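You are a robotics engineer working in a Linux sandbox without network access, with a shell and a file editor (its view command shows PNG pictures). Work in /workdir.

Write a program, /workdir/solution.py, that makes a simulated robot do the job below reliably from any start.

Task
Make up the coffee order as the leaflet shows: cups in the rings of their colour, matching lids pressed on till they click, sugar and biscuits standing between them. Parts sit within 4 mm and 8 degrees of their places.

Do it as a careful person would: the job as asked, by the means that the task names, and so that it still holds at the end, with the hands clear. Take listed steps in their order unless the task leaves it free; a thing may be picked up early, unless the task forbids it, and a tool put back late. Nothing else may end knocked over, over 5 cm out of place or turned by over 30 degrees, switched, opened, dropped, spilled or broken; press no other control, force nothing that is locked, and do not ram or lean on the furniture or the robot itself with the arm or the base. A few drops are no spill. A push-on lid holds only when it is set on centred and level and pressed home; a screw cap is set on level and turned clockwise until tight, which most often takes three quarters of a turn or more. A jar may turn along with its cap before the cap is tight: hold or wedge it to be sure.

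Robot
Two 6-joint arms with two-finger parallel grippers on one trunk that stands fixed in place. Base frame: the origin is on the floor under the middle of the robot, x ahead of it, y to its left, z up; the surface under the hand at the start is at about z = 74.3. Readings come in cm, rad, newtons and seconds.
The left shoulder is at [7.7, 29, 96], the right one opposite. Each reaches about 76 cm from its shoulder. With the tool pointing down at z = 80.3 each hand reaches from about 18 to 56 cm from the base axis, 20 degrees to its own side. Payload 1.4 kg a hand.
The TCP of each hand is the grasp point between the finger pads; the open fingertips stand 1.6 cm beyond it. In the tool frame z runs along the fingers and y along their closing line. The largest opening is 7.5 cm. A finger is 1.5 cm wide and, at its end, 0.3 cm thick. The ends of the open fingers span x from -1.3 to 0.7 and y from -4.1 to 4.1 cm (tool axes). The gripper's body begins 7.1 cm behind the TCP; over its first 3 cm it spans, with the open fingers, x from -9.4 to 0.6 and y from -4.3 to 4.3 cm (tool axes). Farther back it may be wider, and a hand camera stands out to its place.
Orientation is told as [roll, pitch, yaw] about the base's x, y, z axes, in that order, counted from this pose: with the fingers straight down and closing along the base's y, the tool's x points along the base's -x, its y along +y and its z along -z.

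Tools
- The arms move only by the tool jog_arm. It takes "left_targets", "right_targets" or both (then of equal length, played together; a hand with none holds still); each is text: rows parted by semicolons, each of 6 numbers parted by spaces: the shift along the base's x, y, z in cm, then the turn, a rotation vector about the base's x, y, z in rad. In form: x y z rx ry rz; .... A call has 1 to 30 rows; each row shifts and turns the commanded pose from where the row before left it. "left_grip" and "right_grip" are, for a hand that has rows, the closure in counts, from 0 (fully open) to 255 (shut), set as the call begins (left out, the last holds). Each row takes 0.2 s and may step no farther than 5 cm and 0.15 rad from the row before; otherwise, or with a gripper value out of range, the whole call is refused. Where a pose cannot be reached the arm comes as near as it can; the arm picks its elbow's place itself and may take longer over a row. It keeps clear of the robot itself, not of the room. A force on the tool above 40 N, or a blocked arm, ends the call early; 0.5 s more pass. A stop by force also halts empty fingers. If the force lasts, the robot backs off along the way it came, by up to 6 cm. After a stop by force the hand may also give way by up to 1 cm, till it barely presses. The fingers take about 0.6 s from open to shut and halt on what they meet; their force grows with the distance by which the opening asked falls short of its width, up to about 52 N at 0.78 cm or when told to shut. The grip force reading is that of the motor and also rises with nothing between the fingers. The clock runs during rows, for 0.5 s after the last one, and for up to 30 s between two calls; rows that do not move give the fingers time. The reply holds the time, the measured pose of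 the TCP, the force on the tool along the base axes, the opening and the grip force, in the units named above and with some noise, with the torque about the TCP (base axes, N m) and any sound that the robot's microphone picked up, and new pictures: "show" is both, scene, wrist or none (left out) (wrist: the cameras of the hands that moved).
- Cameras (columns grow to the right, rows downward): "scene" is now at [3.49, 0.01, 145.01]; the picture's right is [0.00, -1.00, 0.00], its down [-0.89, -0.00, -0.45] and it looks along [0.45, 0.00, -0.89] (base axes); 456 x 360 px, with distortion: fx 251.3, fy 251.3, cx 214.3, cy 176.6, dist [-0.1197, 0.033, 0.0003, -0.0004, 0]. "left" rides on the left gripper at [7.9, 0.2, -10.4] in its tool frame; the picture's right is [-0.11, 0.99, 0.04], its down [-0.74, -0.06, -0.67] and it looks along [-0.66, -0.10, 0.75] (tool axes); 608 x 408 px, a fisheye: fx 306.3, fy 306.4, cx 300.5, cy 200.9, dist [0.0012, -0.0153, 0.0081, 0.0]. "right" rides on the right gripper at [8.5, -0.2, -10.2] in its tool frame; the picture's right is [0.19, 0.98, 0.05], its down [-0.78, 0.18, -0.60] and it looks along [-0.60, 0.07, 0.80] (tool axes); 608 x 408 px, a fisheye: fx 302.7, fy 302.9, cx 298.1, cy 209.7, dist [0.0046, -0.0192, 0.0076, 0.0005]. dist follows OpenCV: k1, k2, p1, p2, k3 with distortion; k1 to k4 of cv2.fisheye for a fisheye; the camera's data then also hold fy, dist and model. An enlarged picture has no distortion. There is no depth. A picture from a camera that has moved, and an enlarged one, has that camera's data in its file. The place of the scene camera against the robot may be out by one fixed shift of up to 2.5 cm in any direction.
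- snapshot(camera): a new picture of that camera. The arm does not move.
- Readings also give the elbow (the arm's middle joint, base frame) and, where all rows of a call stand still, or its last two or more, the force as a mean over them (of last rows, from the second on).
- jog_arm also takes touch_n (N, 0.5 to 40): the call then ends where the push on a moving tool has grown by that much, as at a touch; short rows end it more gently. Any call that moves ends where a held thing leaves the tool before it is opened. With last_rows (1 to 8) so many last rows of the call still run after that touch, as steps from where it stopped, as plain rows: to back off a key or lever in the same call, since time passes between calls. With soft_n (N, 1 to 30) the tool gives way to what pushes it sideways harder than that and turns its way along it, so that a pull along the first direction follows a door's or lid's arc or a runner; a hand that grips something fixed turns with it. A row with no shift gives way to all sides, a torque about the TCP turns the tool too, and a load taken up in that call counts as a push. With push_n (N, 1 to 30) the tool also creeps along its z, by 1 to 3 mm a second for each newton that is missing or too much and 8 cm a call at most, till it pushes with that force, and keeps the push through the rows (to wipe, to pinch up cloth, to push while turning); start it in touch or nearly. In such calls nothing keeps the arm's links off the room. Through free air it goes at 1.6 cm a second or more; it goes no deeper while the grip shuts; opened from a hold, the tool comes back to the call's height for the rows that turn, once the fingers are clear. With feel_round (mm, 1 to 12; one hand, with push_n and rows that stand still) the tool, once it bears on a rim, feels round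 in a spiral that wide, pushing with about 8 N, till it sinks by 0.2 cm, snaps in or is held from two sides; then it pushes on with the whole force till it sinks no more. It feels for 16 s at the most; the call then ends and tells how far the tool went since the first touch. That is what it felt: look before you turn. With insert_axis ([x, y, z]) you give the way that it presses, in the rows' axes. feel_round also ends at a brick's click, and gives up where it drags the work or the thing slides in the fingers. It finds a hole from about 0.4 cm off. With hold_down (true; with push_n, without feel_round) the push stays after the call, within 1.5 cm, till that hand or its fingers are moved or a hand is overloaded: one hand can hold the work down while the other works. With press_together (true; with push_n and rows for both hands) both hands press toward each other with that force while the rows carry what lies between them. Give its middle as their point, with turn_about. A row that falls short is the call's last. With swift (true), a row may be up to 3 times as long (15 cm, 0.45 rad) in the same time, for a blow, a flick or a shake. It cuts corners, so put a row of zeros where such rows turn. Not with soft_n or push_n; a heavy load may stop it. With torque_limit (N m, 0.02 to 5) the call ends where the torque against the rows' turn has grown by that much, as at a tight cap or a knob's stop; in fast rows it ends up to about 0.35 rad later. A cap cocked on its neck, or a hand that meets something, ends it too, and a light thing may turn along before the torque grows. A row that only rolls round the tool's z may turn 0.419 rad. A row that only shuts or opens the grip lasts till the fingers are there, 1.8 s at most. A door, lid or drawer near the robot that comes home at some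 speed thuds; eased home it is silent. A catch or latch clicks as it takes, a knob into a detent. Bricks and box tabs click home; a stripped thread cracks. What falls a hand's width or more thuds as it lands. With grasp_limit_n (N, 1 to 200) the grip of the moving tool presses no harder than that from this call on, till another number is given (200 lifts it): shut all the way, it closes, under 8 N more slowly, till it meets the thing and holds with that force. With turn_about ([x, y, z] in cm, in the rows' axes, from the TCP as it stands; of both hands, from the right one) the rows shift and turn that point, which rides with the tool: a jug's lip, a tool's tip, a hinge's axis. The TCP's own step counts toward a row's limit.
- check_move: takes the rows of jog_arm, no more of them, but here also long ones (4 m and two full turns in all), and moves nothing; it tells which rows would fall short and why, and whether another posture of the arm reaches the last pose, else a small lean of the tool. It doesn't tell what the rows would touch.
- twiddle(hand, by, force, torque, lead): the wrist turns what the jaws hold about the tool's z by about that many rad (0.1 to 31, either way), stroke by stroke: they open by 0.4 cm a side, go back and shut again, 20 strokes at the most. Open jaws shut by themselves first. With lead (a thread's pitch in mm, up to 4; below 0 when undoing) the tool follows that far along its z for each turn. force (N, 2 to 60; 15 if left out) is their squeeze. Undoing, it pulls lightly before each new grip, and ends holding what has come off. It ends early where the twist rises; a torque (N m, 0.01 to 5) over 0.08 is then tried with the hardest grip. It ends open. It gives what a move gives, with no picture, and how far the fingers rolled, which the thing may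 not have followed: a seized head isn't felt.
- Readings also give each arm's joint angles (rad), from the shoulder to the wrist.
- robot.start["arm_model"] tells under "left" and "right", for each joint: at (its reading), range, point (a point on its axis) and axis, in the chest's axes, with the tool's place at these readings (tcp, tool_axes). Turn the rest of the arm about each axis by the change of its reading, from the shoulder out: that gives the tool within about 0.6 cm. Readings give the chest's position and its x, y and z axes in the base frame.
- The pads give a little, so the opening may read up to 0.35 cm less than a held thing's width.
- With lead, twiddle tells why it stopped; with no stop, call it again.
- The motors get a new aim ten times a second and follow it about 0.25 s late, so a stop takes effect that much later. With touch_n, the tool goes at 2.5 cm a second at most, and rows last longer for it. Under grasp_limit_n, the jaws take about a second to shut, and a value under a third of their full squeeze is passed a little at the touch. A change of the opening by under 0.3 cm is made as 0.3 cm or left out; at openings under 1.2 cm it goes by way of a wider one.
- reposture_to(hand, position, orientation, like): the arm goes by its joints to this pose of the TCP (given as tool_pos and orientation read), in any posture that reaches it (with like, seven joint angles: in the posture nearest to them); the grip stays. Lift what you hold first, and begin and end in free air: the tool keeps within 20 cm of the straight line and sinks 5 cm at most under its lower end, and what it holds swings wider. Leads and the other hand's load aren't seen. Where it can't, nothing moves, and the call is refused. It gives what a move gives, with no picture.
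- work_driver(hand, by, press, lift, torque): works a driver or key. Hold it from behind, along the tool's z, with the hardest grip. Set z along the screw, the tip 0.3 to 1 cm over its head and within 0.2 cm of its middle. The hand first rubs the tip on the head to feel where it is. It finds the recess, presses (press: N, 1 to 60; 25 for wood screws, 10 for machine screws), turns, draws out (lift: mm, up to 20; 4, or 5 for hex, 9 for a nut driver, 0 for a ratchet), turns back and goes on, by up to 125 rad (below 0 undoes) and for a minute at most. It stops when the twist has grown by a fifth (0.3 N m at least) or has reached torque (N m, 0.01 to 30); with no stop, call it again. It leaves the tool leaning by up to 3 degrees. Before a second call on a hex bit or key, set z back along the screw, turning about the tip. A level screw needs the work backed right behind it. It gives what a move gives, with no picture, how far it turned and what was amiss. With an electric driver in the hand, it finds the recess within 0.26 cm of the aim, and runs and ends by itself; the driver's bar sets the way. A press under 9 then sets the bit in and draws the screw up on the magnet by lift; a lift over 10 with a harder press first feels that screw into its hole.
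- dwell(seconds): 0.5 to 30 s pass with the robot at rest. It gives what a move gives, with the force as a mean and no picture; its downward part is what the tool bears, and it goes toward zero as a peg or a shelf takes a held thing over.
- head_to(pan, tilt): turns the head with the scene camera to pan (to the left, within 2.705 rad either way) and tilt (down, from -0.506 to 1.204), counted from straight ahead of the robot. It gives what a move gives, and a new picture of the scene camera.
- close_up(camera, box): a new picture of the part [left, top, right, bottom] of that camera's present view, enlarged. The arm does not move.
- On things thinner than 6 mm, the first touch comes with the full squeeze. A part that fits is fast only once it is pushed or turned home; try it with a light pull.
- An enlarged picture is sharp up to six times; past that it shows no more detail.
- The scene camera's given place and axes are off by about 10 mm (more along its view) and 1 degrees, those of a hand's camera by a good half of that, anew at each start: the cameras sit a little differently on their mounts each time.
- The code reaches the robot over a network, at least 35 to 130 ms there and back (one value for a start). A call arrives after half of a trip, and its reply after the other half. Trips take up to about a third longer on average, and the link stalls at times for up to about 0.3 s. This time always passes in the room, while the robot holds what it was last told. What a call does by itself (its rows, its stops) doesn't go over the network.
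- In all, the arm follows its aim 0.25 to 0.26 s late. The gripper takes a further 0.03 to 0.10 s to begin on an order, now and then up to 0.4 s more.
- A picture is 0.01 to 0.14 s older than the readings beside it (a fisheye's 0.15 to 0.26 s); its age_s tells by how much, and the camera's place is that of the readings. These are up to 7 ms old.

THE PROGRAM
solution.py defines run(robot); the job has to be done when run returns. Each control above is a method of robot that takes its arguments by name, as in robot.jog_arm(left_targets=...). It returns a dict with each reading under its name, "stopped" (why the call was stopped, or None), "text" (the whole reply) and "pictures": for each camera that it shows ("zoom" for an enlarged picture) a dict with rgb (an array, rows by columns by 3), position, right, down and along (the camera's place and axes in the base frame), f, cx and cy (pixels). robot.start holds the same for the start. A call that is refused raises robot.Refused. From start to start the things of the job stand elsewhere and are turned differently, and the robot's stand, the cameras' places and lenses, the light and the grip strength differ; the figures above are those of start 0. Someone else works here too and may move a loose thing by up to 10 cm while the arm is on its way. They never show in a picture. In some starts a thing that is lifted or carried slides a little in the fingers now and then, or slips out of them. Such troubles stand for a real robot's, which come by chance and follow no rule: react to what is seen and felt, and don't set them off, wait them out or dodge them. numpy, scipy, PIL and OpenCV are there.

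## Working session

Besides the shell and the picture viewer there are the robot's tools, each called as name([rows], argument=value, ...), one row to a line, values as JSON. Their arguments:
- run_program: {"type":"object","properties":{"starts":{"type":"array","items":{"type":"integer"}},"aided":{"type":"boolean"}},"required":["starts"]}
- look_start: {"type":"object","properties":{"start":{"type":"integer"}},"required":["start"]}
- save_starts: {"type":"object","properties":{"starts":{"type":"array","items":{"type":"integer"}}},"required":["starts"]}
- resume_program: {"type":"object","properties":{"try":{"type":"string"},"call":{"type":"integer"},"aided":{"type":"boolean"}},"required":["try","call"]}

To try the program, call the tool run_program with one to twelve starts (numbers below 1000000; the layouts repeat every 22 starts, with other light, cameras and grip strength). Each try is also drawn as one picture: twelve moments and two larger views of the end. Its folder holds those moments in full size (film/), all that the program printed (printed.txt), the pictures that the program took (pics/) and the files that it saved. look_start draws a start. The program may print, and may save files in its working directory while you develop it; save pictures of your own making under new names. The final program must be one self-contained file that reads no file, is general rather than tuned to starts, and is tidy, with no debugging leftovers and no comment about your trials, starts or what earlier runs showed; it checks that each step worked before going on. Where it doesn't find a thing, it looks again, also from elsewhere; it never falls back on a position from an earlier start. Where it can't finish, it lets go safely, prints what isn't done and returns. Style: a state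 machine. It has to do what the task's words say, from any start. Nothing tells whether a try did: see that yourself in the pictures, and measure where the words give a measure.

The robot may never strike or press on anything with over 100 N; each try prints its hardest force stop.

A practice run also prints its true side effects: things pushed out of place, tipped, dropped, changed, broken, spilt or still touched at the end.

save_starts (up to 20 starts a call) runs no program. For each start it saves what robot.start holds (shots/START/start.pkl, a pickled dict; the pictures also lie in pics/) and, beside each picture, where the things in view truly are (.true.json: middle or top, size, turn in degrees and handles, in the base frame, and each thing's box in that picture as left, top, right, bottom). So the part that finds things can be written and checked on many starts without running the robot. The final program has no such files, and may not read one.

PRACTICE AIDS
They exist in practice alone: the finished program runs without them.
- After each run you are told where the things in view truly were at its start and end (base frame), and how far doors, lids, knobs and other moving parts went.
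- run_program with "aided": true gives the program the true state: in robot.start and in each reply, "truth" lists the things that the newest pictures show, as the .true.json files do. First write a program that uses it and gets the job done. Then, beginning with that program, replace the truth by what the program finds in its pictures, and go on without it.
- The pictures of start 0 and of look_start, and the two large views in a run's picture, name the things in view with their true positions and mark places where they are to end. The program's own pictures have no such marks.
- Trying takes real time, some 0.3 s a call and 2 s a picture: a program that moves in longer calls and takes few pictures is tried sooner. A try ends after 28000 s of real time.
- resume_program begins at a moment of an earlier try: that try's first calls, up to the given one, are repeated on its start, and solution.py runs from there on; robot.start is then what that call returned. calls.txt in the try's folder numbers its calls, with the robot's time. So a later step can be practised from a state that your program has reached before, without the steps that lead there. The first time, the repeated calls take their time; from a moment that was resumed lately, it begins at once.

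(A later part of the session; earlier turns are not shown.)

```bash
cd /workdir && cat parts/6_job.py
```

```text
# ---------------------------------------------------------------- the job

TABLE_GUESS = 74.0
# Where a hand looks at the carrier from: its offset from it, on its own side, lean and swerve.
LOOKOUTS = [((-14, 12, 23), 10, 0), ((-8, 30, 17), 20, 17), ((6, 30, 17), 25, 0),
            ((2, 16, 15), 25, 17), ((-8, 7, 14), 25, -17), ((-12, -4, 15), 25, 0),
            ((-6, 5, 21), 5, 17)]
# Where a hand watches a seat from while the other fills it: its offset, on its own side.
WATCH_POSTS = np.array([(-5.5, 19, 26), (-13, 15, 26), (3, 19.5, 26)])
# Where a part that caught on the rim of its seat is aimed next, in the tool's heading.
PECKS = 0.2 * np.array([(0, 0, 0), (0, 0, 0), (1, 0, 0), (-1, 0, 0), (0, 1, 0), (0, -1, 0)])
AIM_HEIGHTS = np.array([5.6, 3.4, 2.1, 1.5, 0.9, 0.3])
MOST_OFF, MOST_TILT = 0.4, 8 * DEG
MOST_LAG = 0.065
MOST_ATTEMPTS = 12
LID_FORCE = 31


class State(Enum):
    CALIBRATE = auto()
    SURVEY = auto()
    SEARCH = auto()
    COMB = auto()
    CHOOSE = auto()
    APPROACH = auto()
    GRASP = auto()
    CARRY = auto()
    MEASURE = auto()
    AIM = auto()
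    THREAD = auto()
    INSERT = auto()
    RELEASE = auto()
    CHECK = auto()
    HAND_OVER = auto()
    PUT_BACK = auto()
    BACK_OFF = auto()
    TRACE = auto()
    REVIEW = auto()
    FINISH = auto()
    DONE = auto()


HOLDING = (State.CARRY, State.MEASURE, State.AIM, State.THREAD, State.INSERT, State.HAND_OVER)
AT_WORK = (State.APPROACH, State.GRASP, *HOLDING, State.RELEASE, State.CHECK)
SEARCHING = (State.SEARCH, State.COMB, State.TRACE)


class Job:
    """The state machine: each state has a method of its name, which gives the next state."""

    def __init__(self, robot):
        self.link = Link(robot)
        self.head = Head(self.link)
        self.arms = [Arm(self.link, name) for name in ("left", "right")]
        self.scene = None
        self.plan = None
        self.offer = None           # the plan of a hand that holds the part out to the other
        self.gripped = None         # the part as the fingers took it, in the tool's axes
        self.held = None            # the same as it was last seen
        self.watcher_offset = None  # from the frame of the watching hand to that of the other
        self.attempts = Counter()   # by the name of the part
        self.visits = Counter()     # of each state since the plan was made

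    def run(self):
        state = State.CALIBRATE
        while state is not State.DONE:
            self.visits[state] += 1
            try:
                state = getattr(self, state.name.lower())()
            except Slipped:
                state = State.BACK_OFF
            except (self.link.robot.Refused, ValueError, cv2.error) as trouble:
                print(f"{state.name} could not go on: {trouble}")
                state = self.after_trouble(state)
        seats = self.scene.seats if self.scene else seats_of_the_order()
        undone = [seat.name for seat in seats if not seat.part]
        print("Not done: " + ", ".join(undone) if undone else "The order is made up.")

    def after_trouble(self, state):
        """The state that follows a refused call or a picture that can't be measured."""
        if state in HOLDING and (self.plan.seat or self.plan.hands_over):
            return State.PUT_BACK
        if state in AT_WORK:
            return State.BACK_OFF
        if state in SEARCHING:
            return State.SURVEY
        return State.DONE if state is State.FINISH else State.FINISH

    # helpers

    def planner(self):
        return Planner(self.arms, self.scene.carrier, self.scene.things())

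    def screens(self):
        others = [thing for thing in self.scene.things() if thing is not self.plan.part]
        return self.hands() + others

    def hands(self):
        return [part for arm in self.arms for part in arm.parts()]

    def park(self):
        self.watcher_offset = None
        for arm in self.arms:
            arm.park()

    def sight_carrier(self, arm, calibration):
        """Look at the carrier from each lookout; tells from how many it was found."""
        count = 0
        for offset, lean, swerve in LOOKOUTS:
            middle = calibration.carrier.position
            place = middle + np.multiply(offset, (1, arm.side, 1))
            arm.face(place, bearing(middle - place) + arm.side * swerve * DEG, lean)
            if arm.fingertips_match < 0.85:
                arm.find_fingertips()
            view = arm.look()
            found = find_carrier(view, calibration.carrier, 7, np.array([-5, 0, 5]) * DEG,
                                 arm.parts())
            if found.match > 0.55:
                calibration.add(arm, view, found)
                calibration.solve()
                count += 1
        arm.park()
        return count

    def look_round(self, place):
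        """Enlarged pictures of the place from the head, and from two sides with the nearer hand."""
        arm, box = self.arms[int(place[1] < 0)], place + lattice((-6, 6), (-6, 6), (-3, 5))
        views = [self.head.look(box)]
        for swerve in (-0.8, 0.8):
            arm.face(place, bearing(place - arm.shoulder) + swerve, 10, point=(-3, 0, 17))
            views.append(arm.look(box))
        arm.park()
        return views

    def follow(self, part, changes, lost_at):
        """Look for a fallen part where the table has changed, first near where it was lost."""
        changes = sorted(changes, key=lambda c: (5 + norm(c[1][:2] - lost_at)) / min(c[0], 8))
        leads = [(place, [change]) for area, place, change in changes if area > 1]
        for place, views in leads[:3] + [(np.r_[lost_at, self.scene.table + 3], [])]:
            views += self.look_round(place)
            if self.scene.add_stray(locate(views, part, place, self.scene.things())):
                break

    def open_seats(self):
        """The seats of the leaflet's first step that is neither done nor given up."""
        seats = [seat for seat in self.scene.seats
                 if seat.is_ready() and self.attempts[seat.name] < MOST_ATTEMPTS]
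        return [seat for seat in seats if seat.kind == seats[0].kind]

    def see_held(self):
        """The part as it hangs in the fingers; it may have slid along their faces. A stick's
        sides fit at any height, so its foot is also sought lower down."""
        views, screens, tool = self.look_at(self.hanging()), self.screens(), self.plan.arm.pose()
        part, handling = self.gripped.moved(tool), HANDLING[self.held.kind]
        yaw = part.kind == "biscuit"
        doubt, faces = doubts(0.3, 0.2, handling.sway, yaw), tool[:3, [2, 0, 1]]
        found = best_match(fit(views, each, doubt, screens) for each in (part, part.from_near()))
        slid = seek(views, part, handling.slide, doubts(0.3, 0.3, 4, yaw), screens, faces,
                    depths=(-0.15, 0, 0.15), angles=np.arange(-24, 25, 4) * DEG)
        if slid.match > found.match + 0.08 and slid.seen > found.seen:
            found = slid
        found = best_match([found, fit(views, self.hanging(), doubt, screens, window=0.12)])
        sags = np.arange(0, 1.7, 0.4) if part.kind == "stick" else ()
        lower = [found.moved(frame(position=-sag * found.pose[:3, 2])) for sag in sags]
        return best_match([found] + [fit(views, each, doubt, screens) for each in lower])

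    def shut(self, width):
        """Shut the fingers on the part, but no further than to the width."""
        arm, kind = self.plan.arm, self.held.kind
        arm.grip(width, grasp_limit_n=HANDLING[kind].squeeze)
        arm.least_width = 0.1 if kind == "stick" else 0.6 * self.plan.grip.width

    def grip_feels_right(self):
        width, felt = self.plan.grip.width, self.plan.arm.width()
        return (0.1 if self.plan.part.kind == "stick" else width - 0.45) < felt < width + 0.45

    def if_held(self, found, state):
        """Take over how the part was found in the fingers; gives the state if it's well held.
        For a stick that isn't seen the fingers feel, by shutting all the way."""
        if found.match > (FAIR_MATCH if self.grip_feels_right() else GOOD_MATCH):
            self.held = found.moved(inv(self.plan.arm.pose()))
        elif self.held.kind == "stick":
            self.shut(0)
        elif not self.grip_feels_right() and self.plan.seat:
            return State.PUT_BACK
        return state

    def see_loose(self, part):
        """The part under the open hand. Its height at rest is known better than it is seen."""
        arm, screens = self.plan.arm, self.screens()
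        if not part.stands() and part.kind not in SLIM:
            view = arm.look_at(part, 2.0)
            return seek(view, part, 2.0, doubts(0.7, 0.7, 2, 2), screens, view.pose[:3, :3])
        part = part.moved(frame(position=(self.plan.part.position - part.position) * UP))
        yaw = 10 * (part.kind == "biscuit" or not part.stands())
        return seek(arm.look_at(part, 1.5), part, 1.5, doubts(1, 0.06, 0, yaw), screens)

    def watcher(self):
        return next(arm for arm in self.arms if arm is not self.plan.arm)

    def look_at(self, part):
        """Enlarged pictures of the part from the hand at work and, if it watches, the other."""
        views = [self.plan.arm.look_at(part, 2.0)]
        if self.watcher_offset is not None:
            views.append(self.watcher().look_at(part, 2.5))
            views[1].pose = self.watcher_offset @ views[1].pose
        return views

    def hanging(self):
        return self.held.moved(self.plan.arm.pose())

    def watch_post(self):
        """The post from which the other hand sees most of the seat's mouth, across the view of
        the hand at work."""
        plan, watcher = self.plan, self.watcher()
        mouth = put(plan.goal, revolved([(1, self.rim()), (1, self.rim() + 1.5)], 12))
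        ahead = unit((plan.goal[:3, 3] - put(plan.release, HAND_CAMERA)) * (1, 1, 0))

        def merit(post):
            eye = put(post, HAND_CAMERA)
            hidden = sum(part.hides(eye, mouth).mean()
                         for part in self.scene.seated(self.scene.carrier))
            across = norm(np.cross(ahead, unit((plan.goal[:3, 3] - eye) * (1, 1, 0))))
            return min(across, 0.8) - 2 * hidden

        place = (*plan.goal[:2, 3], self.scene.table)
        return max((watcher.stance(place + offset, bearing(-offset), 30)
                    for offset in WATCH_POSTS * (1, watcher.side, 1)), key=merit)

    def look_by_seat(self, part, carrier):
        """Pictures of the part that are set right by the carrier's marks next to it, with the
        things that hide it in them."""
        views, screens = self.look_at(part), self.hands() + self.scene.seated(carrier)
        for view in views:
            seen = fit(view, carrier, doubts(0.3, 0), screens + [part], window=0.5)
            view.pose = shifted(view.pose, carrier.position - seen.position)
        return views, screens + [carrier]

    def see_by_seat(self, part, carrier, doubt):
        views, screens = self.look_by_seat(part, carrier)
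        return fit(views, part, doubt, screens, window=0.5)

    def see_at_hole(self, carrier):
        """The held stick as seen, the level way from its foot to its hole, and its print."""
        views, screens = self.look_by_seat(self.hanging(), carrier)
        stick = fit(views, self.hanging(), doubts(0.15, 0, 2), screens, window=0.5)
        foot = fit(views, replace(stick, name="foot of a stick"), doubts(0.15, 0.05, 5), screens)
        way = self.plan.goal[:3, 3] - foot.world(max(0.2, -self.over_rim()) * UP)
        return stick, way * (1, 1, 0), [print_of(view, stick, screens) for view in views]

    def see_seat(self, carrier):
        """Find the goal anew from the carrier in the hand's picture; gives the carrier as seen."""
        if self.plan.seat:
            arm = self.plan.arm
            view = arm.look()
            screens = arm.parts() + [self.hanging()] + self.scene.seated(carrier)
            known = self.scene.carrier
            level = replace(known, pose=frame(known.pose[:3, :3], carrier.position))
            found = fit(view, level, doubts(0.4, 0.3, 0.5, 0.7), screens, window=0.7)
            carrier = found if found.match > FAIR_MATCH else carrier
            self.plan.goal = self.plan.seat.pose(carrier)
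        return carrier

    def tool_goal(self, height):
        """The tool's pose that holds the part as it is to stand, at this height over its goal."""
        goal = self.plan.goal
        twist = yaw_of(inv(goal) @ self.plan.release @ self.held.pose)
        if self.held.kind == "biscuit":
            twist -= wrapped(twist, np.pi)
        return shifted(goal @ upright((0, 0, 0), twist), height * UP) @ inv(self.held.pose)

    def peck(self, state):
        """How far beside its seat the part is aimed, after so many visits of the state."""
        return turn(bearing(self.plan.release[:3, 2]) * UP) @ PECKS[self.visits[state] % len(PECKS)]

    def foot(self):
        return put(self.plan.arm.pose(), self.held.position)

    def rim(self):
        """The height of the seat's rim over the goal."""
        return HANDLING[self.held.kind].depth * self.held.scale if self.plan.seat else 0.0

    def over_rim(self):
        return self.foot()[2] - self.plan.goal[2, 3] - self.rim()

    def lift(self):
        """Take the held part straight up to the height of travel."""
        arm = self.plan.arm
        for _ in range(3):
            goal = self.planner().raised(arm.pose(), norm(self.held.position))
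            if goal[2, 3] > arm.pose()[2, 3] + 0.5:
                arm.edge_to(goal)

    def balk(self):
        """The hand doesn't get to the part in this stance; another is to be tried."""
        self.plan.arm.balks.append(self.plan.grasp)
        return State.BACK_OFF

    def withdraw(self):
        arm = self.plan.arm
        arm.edge_by(max(0, self.scene.table + 14 - arm.pose()[2, 3]) * UP)

    # the states

    def calibrate(self):
        """Learn the errors of the arms and the cameras from many looks at the carrier."""
        self.park()
        self.head.turn_to(0.0, 1.05 - 0.05 * self.visits[State.CALIBRATE])
        guess = Thing("carrier", upright((42, 0, TABLE_GUESS)))
        found = find_carrier(self.head.lens, guess, 24, np.arange(0, 360, 6) * DEG)
        view = self.head.look(found.position + CARRIER_BOX)
        found = fit(view, found, doubts(2, 2, 4, 4))
        if found.match > FAIR_MATCH:
            eye = view.pose[:3, 3]
            scale = (eye[2] - TABLE_GUESS) / (eye[2] - found.position[2])
            pose = upright(eye + scale * (found.position - eye), yaw_of(found.pose))
            calibration = Calibration(Thing("carrier", pose, scale))
            calibration.add(self.head, view, found)
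            sightings = min([self.sight_carrier(arm, calibration) for arm in self.arms])
            if sightings >= 4 and calibration.solve() < 4 * self.visits[State.CALIBRATE]:
                self.scene = Scene(calibration.carrier)
                self.scene.find_leaflet(self.head.look())
                return State.SURVEY
        for owner in [self.head] + self.arms:
            owner.errors = np.zeros_like(owner.errors)
        return State.CALIBRATE if self.visits[State.CALIBRATE] < 3 else State.FINISH

    def survey(self):
        """With the arms out of the way, find the carrier and all that stands round it."""
        scene = self.scene
        self.park()
        scene.look_over(self.head)
        scene.loose = list(scene.strays)
        scene.take_stock(scene.overviews, farthest=63)
        scene.outset = scene.outset or (scene.overviews, list(scene.loose))
        return State.CHOOSE

    def search(self):
        """A part of this step hasn't been found: look for it from the hands."""
        for arm in self.arms:
            views = []
            for x, y, heading in ((26, 34, 0.5), (32, 26, 0.0), (28, 16, -0.5)):
                arm.face((x, y * arm.side, self.scene.table + 24), heading * arm.side, 0)
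                views.append(arm.look())
            arm.park()
            self.scene.take_stock(views, farthest=70)
        return State.CHOOSE

    def comb(self):
        """A part is still missing: look wherever the table has changed since the outset."""
        scene = self.scene
        before, loose = scene.outset
        known = loose + scene.loose + scene.seated(scene.carrier)
        for name in dict.fromkeys(seat.name for seat in self.open_seats()):
            if scene.missing(name):
                self.follow(Thing(name, np.eye(4), scene.carrier.scale),
                            scene.changes(before, known), scene.carrier.position[:2])
        return State.CHOOSE

    def choose(self):
        """Pick the next move of this step: that of a fallen part first, then the hardest."""
        scene, seats = self.scene, self.open_seats()
        if not seats:
            return State.REVIEW
        names = dict.fromkeys(seat.name for seat in seats)
        plans = [self.planner().first_move(parts, named(seats, name)) for name in names
                 if (parts := named(scene.strays, name) or named(scene.loose, name))]
        plans = [plan for plan in plans if plan.merit > 0]
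        if plans:
            self.plan = min(plans, key=lambda plan: (plan.part not in scene.strays, plan.merit))
            self.held = None
            self.attempts[self.plan.part.name] += 1
            self.visits.clear()
            return State.APPROACH
        for state in (State.SEARCH, State.COMB):
            if not self.visits[state]:
                return state
        self.attempts.update(dict.fromkeys(names, MOST_ATTEMPTS))
        self.visits.clear()
        return State.CHOOSE

    def approach(self):
        """Come down over the part with open fingers, steering by pictures of it."""
        plan, arm, up = self.plan, self.plan.arm, self.plan.way_up()
        part = plan.part.from_near()
        to_top = (part.corners() @ up).max() - (put(plan.grasp, FINGER_ENDS) @ up).min()
        near = shifted(plan.grasp, (to_top + 3.5) * up)
        over = self.planner().raised(shifted(near, 3 * up), 4.6)
        if not (arm.move(over, width=plan.grip.opening) and arm.move(near, pace=2)):
            return self.balk()
        for height in (2.0, 1.0, 0.4):
            found = self.see_loose(part)
            if found.match < FAIR_MATCH:
                self.scene.mistaken.append(plan.part)
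                return State.BACK_OFF
            part, plan.grasp = found, found.pose @ inv(part.pose) @ plan.grasp
            if not arm.edge_to(shifted(plan.grasp, (to_top + height) * plan.way_up())):
                return self.balk()
        if norm(np.cross(gap(plan.grasp, arm.pose())[:3], plan.way_up())) > 0.6:
            return self.balk()
        self.held = replace(plan.part, pose=inv(plan.grasp) @ part.pose)
        return State.GRASP

    def grasp(self):
        """Go down round the part, shut the fingers on it and lift it."""
        plan, arm, kind, up = self.plan, self.plan.arm, self.held.kind, self.plan.way_up()
        depth = gap(arm.pose(), plan.grasp)[:3] @ up
        if arm.lower(depth, stride=1.0, give=0.5 if kind == "lid" else 0.9, up=up) > 0.4:
            return self.balk()
        self.held = self.held.moved(inv(arm.pose()) @ plan.grasp)
        self.held.pose[1, 3] = 0
        if kind == "stick":
            self.held.name = "held stick"
        self.gripped = self.held
        self.shut(plan.grip.width / 2 if kind == "stick" else 0)
        if not self.grip_feels_right():
            return State.BACK_OFF
        self.link.snaps = 0
        if self.offer:
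            giver, self.offer = self.offer.arm, None
            giver.step_back()
        arm.edge_by(2.4 * UP, pace=0.4)
        self.lift()
        return self.if_held(self.see_held(), State.CARRY)

    def carry(self):
        """Take the part over everything else to above its goal."""
        plan, arm = self.plan, self.plan.arm
        self.lift()
        over = self.planner().raised(plan.release, norm(self.held.position))
        arm.edge_to(over, pace=2.5)
        if norm(gap(over, arm.pose())[:3]) > 2.5:
            if self.visits[State.CARRY] < 3:
                return State.CARRY
            if plan.seat or plan.hands_over:
                return State.PUT_BACK
        return State.MEASURE

    def measure(self):
        """See how the part hangs over its goal; the other hand helps to see a slim one."""
        scene, plan, watcher = self.scene, self.plan, self.watcher()
        self.watcher_offset = None
        if plan.seat and self.held.kind in SLIM:
            watcher.move(self.watch_post(), rest=3)
            seen = scene.see_carrier(watcher, doubts(1, 1, 1, 3), self.hands() + [self.hanging()])
            if norm(seen.corners() - scene.carrier.corners(), axis=1).max() > 2:
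                scene.move_carrier(seen)
            if seen.match > FAIR_MATCH:
                self.watcher_offset = self.see_seat(scene.carrier).pose @ inv(seen.pose)
        return self.if_held(self.see_held(), State.HAND_OVER if plan.hands_over else State.AIM)

    def aim(self):
        """Come down to just over the rim of the seat, steering by pictures of the carrier."""
        plan, arm, carrier = self.plan, self.plan.arm, self.scene.carrier
        aside, threads = self.peck(State.INSERT), plan.seat and self.held.kind == "stick"
        heights = AIM_HEIGHTS[:-2] if threads else AIM_HEIGHTS
        for height in heights[heights < max(self.over_rim() - 0.4, 2.2)]:
            tool = shifted(self.tool_goal(self.rim() + height), aside)
            if height > 2.0:
                arm.edge_to(tool)
            else:
                arm.edge_by(put(tool, self.held.position) - self.foot())
            carrier = self.see_seat(carrier)
            if height == AIM_HEIGHTS[-3] and self.watcher_offset is not None:
                found = self.see_by_seat(self.hanging(), carrier, doubts(0.15, 0.1, 1))
                if found.match > FAIR_MATCH:
                    self.held = found.moved(inv(arm.pose()))
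                elif self.visits[State.AIM] < 3:
                    self.lift()
                    return State.MEASURE
        if threads:
            return State.THREAD
        plan.goal = shifted(plan.goal, aside)
        miss = norm((self.foot() - plan.goal[:3, 3])[:2])
        if miss < HANDLING[self.held.kind].aim + 0.02 * self.visits[State.AIM] or not plan.seat:
            return State.INSERT
        arm.edge_by(2.5 * UP)
        return State.AIM if self.visits[State.AIM] < 12 else State.PUT_BACK

    def thread(self):
        """Steer a stick into its hole in small steps. A catch on the rim isn't felt and would
        kink the stick, so it is drawn back as soon as it strays or its print stays behind."""
        carrier, leeway = self.see_seat(self.scene.carrier), 0.01 * self.visits[State.THREAD]
        aside, free_print = 0.25 * self.peck(State.THREAD), None
        for _ in range(20):
            stick, way, seen_print = self.see_at_hole(carrier)
            height, lag = self.over_rim(), print_lag(free_print or seen_print, seen_print)
            room = HANDLING["stick"].aim + leeway + 0.4 * abs(height)
            if stick.match < FAIR_MATCH or norm(way + aside) > room or abs(lag) > MOST_LAG + leeway:
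                break
            if height < -1:
                return State.INSERT
            if height > 0.25:
                free_print = seen_print
            self.plan.arm.steer(self.foot(), 0.8 * (way + aside) - 0.22 * UP)
        self.lift()
        return State.MEASURE if self.visits[State.THREAD] < 25 else State.PUT_BACK

    def insert(self):
        """Lower the part into its seat; a lid is pressed till it snaps."""
        plan, arm, kind = self.plan, self.plan.arm, self.held.kind
        if self.over_rim() > -0.1:
            arm.edge_by(put(plan.goal, (self.rim() - 0.2) * UP) - self.foot())
        depth = self.foot()[2] - plan.goal[2, 3] - (0.15 if kind == "stick" else 0.0)
        left = arm.lower(depth, stride=0.5, give=1.0)
        if kind == "biscuit" and left > 0.5:
            arm.wiggle(0.9)
            left = arm.lower(self.foot()[2] - plan.goal[2, 3], stride=0.5, give=0.6)
        home = left < 0.5 or not plan.seat
        if plan.seat and kind == "lid":
            if left < self.rim() + 0.3 and not self.link.snaps:
                arm.press(LID_FORCE)
            home = self.link.snaps > 0
        if home:
            return State.RELEASE
        arm.relax()
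        self.lift()
        most = 2 if kind == "lid" else len(PECKS)
        return State.MEASURE if self.visits[State.INSERT] < most else State.PUT_BACK

    def release(self):
        """Let go and draw the hand up."""
        plan, arm = self.plan, self.plan.arm
        if self.held.kind == "lid" or not plan.seat:
            arm.relax()
        easy_to_find = plan.part.kind not in SLIM and plan.goal[2, 3] < self.scene.table + 0.2
        plan.goal = arm.pose() @ self.held.pose
        arm.grip(plan.grip.opening)
        self.scene.forget(plan.part)
        arm.edge_by(5 * UP)
        if plan.seat:
            return State.CHECK
        self.withdraw()
        return State.SURVEY if easy_to_find else State.TRACE

    def check(self):
        """See whether the part sits in its seat; a lid shows that by its snap."""
        plan, scene, kind = self.plan, self.scene, self.held.kind
        part = replace(plan.part.from_near(), pose=plan.goal)
        screens = self.hands() + scene.seated(scene.carrier)
        carrier = fit(plan.arm.look(), scene.carrier, doubts(0.4, 0.3, 0.5, 0.7), screens + [part],
                      window=0.9)
        goal = plan.seat.pose(carrier)
        part.pose = goal @ upright((0, 0, 0), yaw_of(part.pose) - yaw_of(goal))
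        if kind == "lid":
            found, sits = part, self.link.snaps > 0
        else:
            doubt = doubts(0.2, 0.15, HANDLING[kind].sway, kind == "biscuit")
            found = self.see_by_seat(part, carrier, doubt)
            sits = (found.match > (FAIR_MATCH if kind in SLIM else GOOD_MATCH)
                    and norm(found.middle() - part.middle()) < MOST_OFF
                    and tilt_of(found.pose) < MOST_TILT)
        self.withdraw()
        if not sits:
            return State.TRACE
        scene.forget(plan.part)
        plan.seat.part = found.moved(inv(carrier.pose))
        return State.SURVEY

    def hand_over(self):
        """An upturned part is held out to the other hand, which takes it by its top."""
        part = replace(self.plan.part, pose=self.hanging().pose)
        planner = self.planner().with_swap(self.plan.part, part)
        planner.things += self.plan.arm.parts()
        plan = planner.move(part, planner.rests(part), [self.watcher()])
        if plan.merit <= 0:
            return State.PUT_BACK
        self.scene.forget(self.plan.part)
        self.offer, self.plan = self.plan, plan
        self.visits.clear()
        return State.APPROACH

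    def put_back(self):
        """The part can't go on as it is held: take it to a free spot of the table."""
        self.watcher().park()
        self.plan.arm.balks.append(self.plan.release)
        self.plan = self.planner().way_out(self.plan)
        self.visits.clear()
        return State.CARRY

    def back_off(self):
        """The fingers hold nothing: open them, draw the hand up and see where the part is."""
        plan, arm = self.plan, self.plan.arm
        if self.offer:
            self.plan, self.offer = self.offer, None
            self.gripped = self.held = plan.part.moved(inv(self.plan.arm.pose()))
            arm.step_back()
            return State.PUT_BACK
        arm.grip(max(plan.grip.opening, arm.width() + 0.7))
        self.withdraw()
        if plan.seat and self.visits[State.MEASURE]:
            return State.CHECK
        return State.TRACE if self.held or plan.part in self.scene.strays else State.SURVEY

    def trace(self):
        """Find where a part has got to that has left the fingers outside its seat."""
        scene, part, lost_at = self.scene, self.plan.part, self.plan.arm.pose()[:2, 3]
        self.park()
        scene.forget(part)
        before = scene.overviews
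        scene.look_over(self.head)
        self.follow(part, scene.changes(before, [part]), lost_at)
        return State.SURVEY

    def review(self):
        """See whether the sticks and biscuits, which only stand in their seats, are still there."""
        scene = self.scene
        view = self.head.look(scene.carrier.position + CARRIER_BOX)
        for seat in scene.seats:
            if seat.part and seat.kind in SLIM and not scene.shows_seated([view], seat):
                place = seat.part.moved(scene.carrier.pose).middle()
                if not scene.shows_seated(self.look_round(place), seat):
                    seat.part = None
        return State.SURVEY if self.open_seats() else State.FINISH

    def finish(self):
        """Take the hands clear."""
        self.park()
        return State.DONE


def run(robot):
    Job(robot).run()
```

```bash
cd /workdir && cat parts/3_arm.py && cat dev/tail.py && cat dev/x6.py
```

```text
# ---------------------------------------------------------------- the robot

SHOULDER = np.array([6.0, 30.0, 96.0])
# From each joint to the next, and the axis of each joint, with the forearm level and ahead.
LINKS = np.array([(2, 0, 0), (0, 0, 26.4), (24.5, 0, 6), (7.4, 0, 0), (0, 0, 0), (16.63, 0, -4.4)])
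AXES = np.eye(3)[[2, 1, 1, 1, 2, 0]]
TOOL_AHEAD = turn([0, np.pi / 2, 0])
ELBOW_LIMIT, WRIST_LIMITS = 1.48, np.array([1.536, 1.536, 2.059])
# Spread of an arm's errors: joint offsets, joint gains, sag, its base and its camera's turn.
ARM_DOUBT = np.r_[np.array([1.5, 2.5, 2.5, 3, 2, 3]) * DEG, [0.015] * 6,
                  np.array([0.02, 0.02, 0.05]) * DEG, 1.5, 1.5, 0.8, DEG, DEG, [0.5 * DEG] * 4]
JOINT_STIFFNESS = 100 * np.array([80, 80, 80, 10, 10, 10])
# How far the command of a joint may lead it to either side before the joint follows.
JOINT_PLAY = 0.001 * np.array([4, 5, 3, 4.5, 3.5, 2.5])
HAND_CAMERA = np.array([9.2, 0.0, -11.0])
HEAD_DOUBT = np.array([1.6, 1.6, 2.0, DEG, DEG, DEG])


def counts(width):
    return int(round(255 * (1 - np.clip(width / OPENING, 0, 1))))


class Slipped(Exception):
    """The fingers have shut further than the part in them would let them."""


class Link:
    """The robot's controls, with its newest readings and a count of the snaps that it heard."""

    def __init__(self, robot):
        self.robot = robot
        self.readings = robot.start
        self.snaps = 0

    def call(self, control, **arguments):
        reply = getattr(self.robot, control)(**arguments)
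        if "left_tool_pos" in reply:
            self.readings = reply
        self.snaps += any(sound in str(reply.get("heard")) for sound in ("snap", "click"))
        return reply

    def picture(self, camera, box=None):
        if box is None:
            return View(self.call("snapshot", camera=camera)["pictures"][camera])
        return View(self.call("close_up", camera=camera, box=box)["pictures"]["zoom"])


class Head:
    """The scene camera."""

    def __init__(self, link):
        self.link = link
        self.doubt, self.errors = HEAD_DOUBT, np.zeros(6)
        self.lens = View(link.readings["pictures"]["scene"])

    def turn_to(self, pan, tilt):
        reply = self.link.call("head_to", pan=pan, tilt=tilt)
        self.lens = self.corrected(View(reply["pictures"]["scene"]))

    def camera_pose(self, told):
        return nudged(told, self.errors)

    def corrected(self, view):
        view.pose = self.camera_pose(view.told)
        return view

    def look(self, points=None):
        box = None if points is None else self.corrected(self.lens).box_round(points)
        return self.corrected(self.link.picture("scene", box))


class Arm:
    """One arm with its hand camera. Poses are true ones, unless they are called told."""

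    def __init__(self, link, name):
        self.link, self.name = link, name
        self.side = 1 if name == "left" else -1
        self.shoulder = SHOULDER * (1, self.side, 1)
        self.doubt, self.errors = ARM_DOUBT, np.zeros(len(ARM_DOUBT))
        self.lens = View(link.readings["pictures"][name])
        self.told = self.command = self.read_pose()
        self.lead = np.zeros(6)
        self.mount = self.told_mount = inv(self.told) @ self.lens.told
        self.fingertips_match = 0.0
        self.least_width = None  # of the fingers while they hold a part
        self.balks = []          # poses at which the hand couldn't do its work

    # kinematics

    def joints(self, told):
        """The joint angles of a told pose, and the cm of reach that are left."""
        axes = told[:3, :3] @ TOOL_AHEAD.T
        wrist = told[:3, 3] - axes @ LINKS[5] - self.shoulder
        swing = bearing(wrist)
        pitch, bend, roll = Rotation.from_matrix(turn(-swing * UP) @ axes).as_euler("YZX")
        out, _, up = turn(-swing * UP) @ wrist - LINKS[0] - turn([0, pitch, 0]) @ LINKS[3]
        upper, fore, span = norm(LINKS[1]), norm(LINKS[2]), np.hypot(out, up)
        fold = np.arccos(np.clip((span ** 2 - upper ** 2 - fore ** 2) / (2 * upper * fore), -1, 1))
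        lift = np.arctan2(out, up) - np.arctan2(fore * np.sin(fold), upper + fore * np.cos(fold))
        elbow = fold - np.arctan2(LINKS[2, 0], LINKS[2, 2])
        return np.array([swing, lift, elbow, pitch - lift - elbow, bend, roll]), upper + fore - span

    def chain(self, angles):
        """The tool's pose and the joints' places, from the shoulder."""
        axes, places = np.eye(3), [np.zeros(3)]
        for angle, axis, link in zip(angles, AXES, LINKS):
            axes = axes @ turn(angle * axis)
            places.append(places[-1] + axes @ link)
        return frame(axes @ TOOL_AHEAD, places[-1]), np.array(places)

    def true_pose(self, told):
        offset, gain, sag, base = np.split(self.errors[:-3], [6, 12, 15])
        angles, _ = self.joints(told)
        plain, places = self.chain(angles)
        levers = ((places[5] + places[6]) / 2 - places[1:4]) @ turn(angles[0] * UP)[:, 0]
        bent, _ = self.chain(angles * (1 + gain) + offset + np.r_[0, sag * levers, 0, 0])
        stand = frame(position=self.shoulder)
        return nudged(stand, base) @ bent @ inv(stand @ plain) @ told

    def told_for(self, pose):
        told = pose
        for _ in range(3):
            told = nudged(told, gap(pose, self.true_pose(told)))
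        return told

    def slack(self, pose):
        """About how many cm the pose lies inside what the arm can take."""
        return self.told_slack(nudged(pose, gap(pose, self.true_pose(pose))))

    def slack_between(self, start, end):
        """The least slack on the straight way from one told pose to another."""
        step = gap(end, start)
        return min(self.told_slack(nudged(start, share * step)) for share in np.arange(0.1, 1, 0.1))

    def told_slack(self, told):
        angles, reach = self.joints(told)
        camera = put(told, HAND_CAMERA)
        off_shoulder = norm((camera - self.shoulder)[:2]) - 8.3
        off_stand = max(camera[0] - 18.8, camera[2] - 86.8)
        off_limits = min(*(WRIST_LIMITS - abs(angles[3:])), ELBOW_LIMIT - angles[2])
        return min(reach, off_shoulder, off_stand, 12 * off_limits)

    def trust(self, pose):
        """A merit that is low near the poses at which the hand has balked."""
        steps = [gap(pose, balk) for balk in self.balks]
        return min((0.5 + 0.2 * norm(step[:3]) + norm(step[3:]) for step in steps), default=2)

    def slopes(self):
        """For each joint, the step that the tool makes for a rad of its turn."""
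        angles, _ = self.joints(self.told)
        pose, _ = self.chain(angles)
        return np.array([gap(self.chain(angles + row)[0], pose) for row in 1e-4 * np.eye(6)]) / 1e-4

    # senses

    def reading(self, what):
        return self.link.readings[f"{self.name}_{what}"]

    def read_pose(self):
        roll, pitch, yaw = self.reading("orientation")
        return frame(tool_axes(yaw, -pitch, roll), self.reading("tool_pos"))

    def pose(self):
        return self.true_pose(self.told)

    def width(self):
        return self.reading("gripper_width")

    def camera_in_tool(self):
        return frame(turn(self.errors[-3:])) @ self.mount

    def camera_pose(self, told):
        return self.true_pose(told @ inv(self.told_mount)) @ self.camera_in_tool()

    def look(self, points=None):
        """The hand camera's whole picture, or an enlarged one round the points."""
        self.lens.pose = self.pose() @ self.camera_in_tool()
        view = self.link.picture(self.name, None if points is None else self.lens.box_round(points))
        view.pose, self.told = self.camera_pose(view.told), view.told @ inv(self.told_mount)
        return view

    def look_at(self, thing, margin):
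        corners = thing.corners()[::2, None] + margin * lattice((-1, 1), (-1, 1), (-1, 0.5))
        return self.look(corners.reshape(-1, 3))

    def parts(self):
        """The fingers and the palm, as things that hide others."""
        pose, half = self.pose(), self.width() / 2
        return [Thing("left finger", shifted(pose, half * pose[:3, 1])),
                Thing("right finger", shifted(pose, -half * pose[:3, 1])), Thing("palm", pose)]

    def find_fingertips(self):
        """Learn from the open fingertips in the picture how the camera sits on the hand."""
        view = self.look(put(self.pose(), lattice((-1, 1.5), (-6.2, 6.2), (-1, 2.6))))
        view.pose = self.told_mount
        doubt = doubts(0.7, 0.7, 0.4, 0.4)
        tips = seek(view, Thing("fingertips", np.eye(4)), 2.0, doubt, axes=view.pose[:3, :3],
                    depths=np.arange(-3, 3.1, 0.3))
        if tips.match > self.fingertips_match:
            self.fingertips_match, self.mount = tips.match, inv(tips.pose) @ self.told_mount

    # moves

    def play(self, rows, width=None, **options):
        """Play the rows; tells whether all of them ran."""
        options[f"{self.name}_targets"] = ";".join(" ".join(f"{value:.5f}" for value in row)
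                                                   for row in rows)
        if width is not None:
            options[f"{self.name}_grip"], self.least_width = counts(width), None
        reply = self.link.call("jog_arm", **options)
        stopped = reply["stopped"] or "out of reach" in reply["text"]
        self.told = self.read_pose()
        for row in rows:
            before, self.command = self.command, nudged(self.command, row)
            turns = self.joints(self.command)[0] - self.joints(before)[0]
            self.lead = np.clip(self.lead + turns, -JOINT_PLAY, JOINT_PLAY)
        if stopped:
            self.command, self.lead = self.told, np.zeros(6)
        if self.least_width and self.width() < self.least_width:
            raise Slipped
        return not stopped

    def step(self, step, pace=4.0, rest=2, first=(), **options):
        """After the first rows, ease through the step at up to pace cm a row; then rest."""
        count = int(np.ceil(1.5 * max(norm(step[:3]) / pace, norm(step[3:]) / 0.13, 0.01)))
        along = np.linspace(0, 1, count + 1)
        shares = np.diff(along ** 2 * (3 - 2 * along))
        rows = [*first, *np.outer(shares, step), *np.zeros((rest, 6))]
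        return all(self.play(rows[i:i + 30], **options) for i in range(0, len(rows), 30))

    def go_halfway(self, told, **options):
        """Go to a stop on the way to a told pose, if the straight way won't do: the wrist has to
        turn the way round that suits it, and the hand has to pass ahead of the shoulder."""
        step = gap(told, self.told)
        if norm(step[3:]) > 1.3 or norm(step[:2]) > 8 and self.slack_between(self.told, told) < 0.3:
            angles = (self.joints(told)[0] + self.joints(self.told)[0]) / 2
            x, y, z = (told + self.told)[:3, 3] / 2
            stops = [frame(self.chain(angles)[0][:3, :3], (ahead, y, z))
                     for ahead in np.arange(x, max(x + 1, 38), 2)]
            stop = max(stops, key=lambda each: min(0.5, self.slack_between(self.told, each),
                                                   self.slack_between(each, told)))
            self.step(gap(stop, self.told), **options)

    def move(self, goal, **options):
        """A long move, good to about a cm."""
        told = self.told_for(goal)
        self.go_halfway(told, **options)
        return self.step(gap(told, self.command), **options)

    def stance(self, place, heading, least_lean, point=(0, 0, 0)):
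        """The pose with a point in the tool's axes at the place, as near to the heading and the
        lean as the arm allows."""
        outward = bearing(place - self.shoulder)
        heading = np.clip(heading, outward - 1.2, outward + 1.2)
        poses = [frame(tool_axes(heading, lean * DEG), place) @ inv(frame(position=point))
                 for lean in range(least_lean, 50, 3)]
        return max(poses, key=lambda pose: min(self.slack(pose), 1.0))

    def face(self, place, heading, least_lean, point=(0, 0, 0)):
        self.move(self.stance(place, heading, least_lean, point), rest=3)

    def edge_to(self, goal, pace=1.2):
        """An exact move: each joint that turns back is also taken through its play."""
        told = self.told_for(goal)
        self.go_halfway(told, pace=pace)
        turns = self.joints(told)[0] - self.joints(self.told)[0]
        through = (np.sign(turns) * JOINT_PLAY - self.lead) * np.clip(abs(turns) / 0.0015, 0, 1)
        return self.step(gap(told, self.told), pace, first=[through @ self.slopes()])

    def edge_by(self, shift, pace=1.2):
        return self.edge_to(shifted(self.pose(), shift), pace)

    def steer(self, point, shift):
        """Shift a point that the tool carries down and a little aside. Only the base and the
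        wrist take it aside, for the shoulder and the elbow jerk when they have to turn back."""
        steps = np.vstack([self.slopes()[[0, 3]], np.r_[UP, 0, 0, 0]])
        at_point = steps[:, :3] + np.cross(steps[:, 3:], point - self.pose()[:3, 3])
        return self.edge_to(nudged(self.pose(), shift @ inv(at_point) @ steps))

    def lower(self, depth, stride, give, up=UP):
        """Go straight down by the depth, or till held back by the give; tells the depth left."""
        bottom, ordered = self.pose()[:3, 3] @ up - depth, depth
        while depth > 0.06 and depth - ordered < give:
            down = np.clip(depth, 0.15, stride)
            ordered = ordered - down if self.edge_by(-down * up) else -np.inf
            depth = self.pose()[:3, 3] @ up - bottom
        return depth

    def wiggle(self, radius):
        """Take the command once round a level circle, so that a caught edge can slip in."""
        loop = np.vstack([np.zeros(3), circle(radius, 0, 10), (radius, 0, 0), np.zeros((3, 3))])
        self.play(np.diff(np.c_[loop, np.zeros_like(loop)], axis=0))

    def press(self, most):
        """Press straight down ever harder, up to so many N or till something snaps."""
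        for force in np.arange(6, most + 1, 3.5):
            felt, slopes = np.array(self.reading("ft_force")), self.slopes()
            more = np.r_[np.clip(0.4 * felt[:2], -1, 1), -np.clip(force - felt[2], 2.5, 4.5)]
            bend = (slopes[:, :3] @ more / JOINT_STIFFNESS) @ slopes
            if not self.step(bend, pace=1.0) or self.link.snaps:
                break

    def relax(self):
        """Take the command back to where the tool is, so that it no longer presses."""
        self.step(gap(self.told, self.command), pace=1.0)

    def grip(self, width, **options):
        for _ in range(3):
            if self.play(np.zeros((5, 6)), width=width, **options):
                break

    def step_back(self):
        """Let go of what the other hand holds and get out of its way."""
        self.grip(OPENING)
        self.edge_by(-6 * self.pose()[:3, 2])
        self.park()

    def park(self):
        """Go aside, out of the head's view of the table, with the hand camera turned to it."""
        aside = frame(tool_axes(-0.5 * self.side, 10 * DEG), (20, 48 * self.side, 100))
        for _ in range(3):
            if norm(gap(aside, self.pose())) > 3:
                self.move(aside, width=OPENING)
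                self.command = self.told


class Calibration:
    """Finds the errors of the arms and the head, and the carrier's place and scale."""

    def __init__(self, carrier):
        self.carrier = carrier
        self.sightings = []

    def add(self, owner, view, found):
        spread = 4 * found.doubt + doubts(0.08, 0.08, 0.12, 0.12)
        weight = np.linalg.cholesky(inv(spread)).T
        self.sightings.append((owner, view.told, view.pose, found, weight))

    def misfits(self):
        rows = []
        for owner, told, assumed, found, weight in self.sightings:
            relative = inv(owner.camera_pose(told)) @ self.carrier.pose
            relative[:3, 3] *= found.scale / self.carrier.scale
            rows.append(weight @ gap(assumed @ relative, found.pose))
        return np.array(rows)

    def solve(self):
        """Fit all errors to the sightings; gives the worst misfit in standard deviations."""
        owners = list(dict.fromkeys(sighting[0] for sighting in self.sightings))
        ends = np.cumsum([5] + [len(owner.doubt) for owner in owners])

        def residuals(values):
            self.carrier = Thing("carrier", upright(values[:3], values[3] * DEG), values[4] / 50)
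            for owner, part in zip(owners, np.split(values, ends)[1:]):
                owner.errors = part * owner.doubt
            return np.r_[self.misfits().ravel(), values[5:], (self.carrier.scale - 1) / 0.1]

        carrier = self.carrier
        start = np.r_[carrier.position, yaw_of(carrier.pose) / DEG, 50 * carrier.scale,
                      np.concatenate([owner.errors / owner.doubt for owner in owners])]
        residuals(least_squares(residuals, start, max_nfev=5).x)
        return abs(self.misfits()).max()




# ================= DEBUG TAIL
import pickle, time, traceback, copy, os
_LOG = []
_T0 = time.time()
_OUT = []
def _note(*a):
    _OUT.append(" ".join(str(x) for x in a))
class _Robot:
    def __init__(s, r):
        s.r = r; s.start = r.start; s.Refused = r.Refused; s.n = 0; s.truth = r.start.get("truth")
    def __getattr__(s, name):
        def f(**k):
            r = getattr(s.r, name)(**k); s.n += 1
            s.truth = r.get("truth", s.truth)
            _LOG.append(("call", s.n, name, k, {a: b for a, b in r.items() if a != "pictures"}))
            return r
        return f
def _plain(t):
    return dict(name=t.name, pose=t.pose.copy(), scale=t.scale, match=t.match, seen=t.seen)
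_depth = [0]; _VIEWS = {}
def _wrap(name):
    g = globals(); f = g[name]
    import inspect; sig = inspect.signature(f)
    def w(*a, **k):
        _depth[0] += 1
        try: r = f(*a, **k)
        finally: _depth[0] -= 1
        if not _depth[0]:
            b = sig.bind(*a, **k).arguments; vs = list(np.ravel(a[0])); v = vs[0]
            res = [(c, _plain(t)) for c, t in r] if isinstance(r, list) else _plain(r)
            _LOG.append((name, v.n, v.pose.copy(), _plain(a[1]), [_plain(t) for t in b.get("screens", ())], res, b.get("doubt"), [(u.n, u.pose.copy()) for u in vs[1:]]))
        return r
    g[name] = w
for _n in ("fit", "seek", "scan", "find_carrier"): _wrap(_n)
_vi = View.__init__
def _view_init(s, p):
    _vi(s, p); s.n = len(_VIEWS); _VIEWS[s.n] = (_R[0].n, dict(p, rgb=cv2.imencode(".jpg", np.asarray(p["rgb"], np.uint8), [cv2.IMWRITE_JPEG_QUALITY, 97, cv2.IMWRITE_JPEG_SAMPLING_FACTOR, cv2.IMWRITE_JPEG_SAMPLING_FACTOR_444])[1].tobytes()))
View.__init__ = _view_init
_R = [None]
def _state(name):
    f = getattr(Job, name)
    def w(s):
        p = s.plan
        _LOG.append(("state", _R[0].n, name, p and dict(merit=p.merit, arm=p.arm.name, part=_plain(p.part), grasp=p.grasp, release=p.release, seat=p.seat and p.seat.at),
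                     s.scene and _plain(s.scene.carrier), [(a.errors.copy(), a.mount.copy(), a.told_mount.copy(), a.fingertips_match) for a in s.arms], [_plain(t) for t in s.scene.loose] if s.scene else []))
        if _STOP(s, name): return State.DONE
        return f(s)
    setattr(Job, name, w)
for _s in State:
    if _s is not State.DONE: _state(_s.name.lower())
def _STOP(s, name): return False
def run(robot):
    _R[0] = _Robot(robot)
    try: Job(_R[0]).run()
    except Exception: traceback.print_exc(limit=-2, file=__import__("sys").stdout)
    finally:
        pickle.dump((_LOG, _VIEWS, robot.start), open("log.pkl", "wb"))
        print("calls", _R[0].n, "views", len(_VIEWS), "real %.0f cpu %.0f" % (time.time() - _T0, time.process_time()))
_ps = print_lag
def print_lag(a, b):
    r = _ps(a, b); _LOG.append(("print", b, r)); return r
_loc = locate
def locate(views, part, place, things):
    _depth[0] += 1
    try: r = _loc(views, part, place, things)
    finally: _depth[0] -= 1
    _LOG.append(("locate", [(v.n, v.pose.copy()) for v in views], _plain(part), place, [_plain(t) for t in things], _plain(r)))
    return r

# ---- practice only: how far off a stick may be and still enter
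import re
_K = int(re.search(r"start(\d+)", os.getcwd()).group(1)); _rng = np.random.default_rng(_K); _SC = [1]
_os = Job.open_seats
def _open(s):
    _SC[0] = s.scene.carrier.scale
    for n in ("black cup", "white cup", "biscuit"): s.attempts[n] = 99
    if s.attempts["sugar stick"] > 1: s.attempts["sugar stick"] = 99
    return _os(s)
Job.open_seats = _open
_g = Arm.grip
def _grip(self, width, **k):
    _g(self, width or 0.72 * _SC[0], **k)
Arm.grip = _grip
def _tfoot(s):
    try:
        T = _R[0].truth; c = [t for t in T if t["name"] == "cup carrier"][0]; ss = [t for t in T if "stick" in t["name"]]
        P = s.foot()[:2] - s.scene.carrier.position[:2] + c["centre"][:2]; top = c["centre"][2] + c["size"][2] / 2
        t = min(ss, key=lambda t: norm(P - t["centre"][:2]))
        return 2 * t["centre"][2] - t["top_z"] - top, t["top_z"] - top, t["centre"], t["size"]
    except Exception: return None
def _thread(s):
    n = s.visits[State.THREAD] - 1; arm = s.plan.arm
    trials = [0, 0, .07, 0, .1, .13, 0, .17, 0]
    last = n >= len(trials) - 1
    if n > len(trials) + 1: return State.INSERT
    off = trials[min(n, len(trials) - 1)]; ang = _rng.uniform(0, 2 * np.pi); want = off * np.array([np.cos(ang), np.sin(ang), 0])
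    steps = []; stride = (0.12, 0.22)[(n + _K) % 2]
    arm.edge_by(1.0 * UP)
    arm.edge_by((s.plan.goal[:3, 3] + want - s.foot()) * (1, 1, 0) - (s.over_rim() - 0.7) * UP)
    carrier = s.see_seat(s.scene.carrier)
    def rec():
        v0 = len(_VIEWS); part = s.hanging()
        views, screens = s.look_at(part), s.hands()
        p = [print_of(view, part, s.screens()) for view in views]; poses = [v.pose.copy() for v in views]
        for view in views:
            seen = fit(view, carrier, doubts(0.3, 0), screens + [part], window=0.5)
            view.pose = shifted(view.pose, carrier.position - seen.position)
        found = fit(views, part, doubts(0.15, 0.1 if s.over_rim() > .2 else .01, 1), screens + [carrier], window=0.5)
        steps.append(dict(off=s.foot() - s.plan.goal[:3, 3], seen=found.position - s.plan.goal[:3, 3], found=_plain(found), goal=s.plan.goal, poses=poses, over=s.over_rim(), print=p, views=(v0, v0 + 1), truth=_tfoot(s), width=arm.width(),
                          hang=_plain(part), carrier=_plain(carrier), tool=arm.pose(), told=arm.told, screens=[_plain(t) for t in screens], call=_R[0].n))
        steps[-1]["lag"] = [print_lag([a], [b]) for a, b in zip(steps[0]["print"], p)] + [print_lag(steps[0]["print"], p)]
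        return steps[-1]
    r = rec()
    while s.over_rim() > -1.1 and r["lag"][-1] < 0.25 and len(steps) < 25:
        side = (want - r["seen"]) * (1, 1, 0) if s.over_rim() > -0.1 else (want - r["off"]) * (1, 1, 0)
        arm.edge_by(np.clip(0.8 * side, -.2, .2) - (stride if s.over_rim() > -0.4 else 0.35) * UP)
        r = rec()
    _LOG.append(("trial", stride, off, ang, steps))
    if last and r["lag"][-1] < 0.25: return State.INSERT
    s.lift(); s.visits[State.AIM] = 3
    return State.MEASURE
Job.thread = _thread
```

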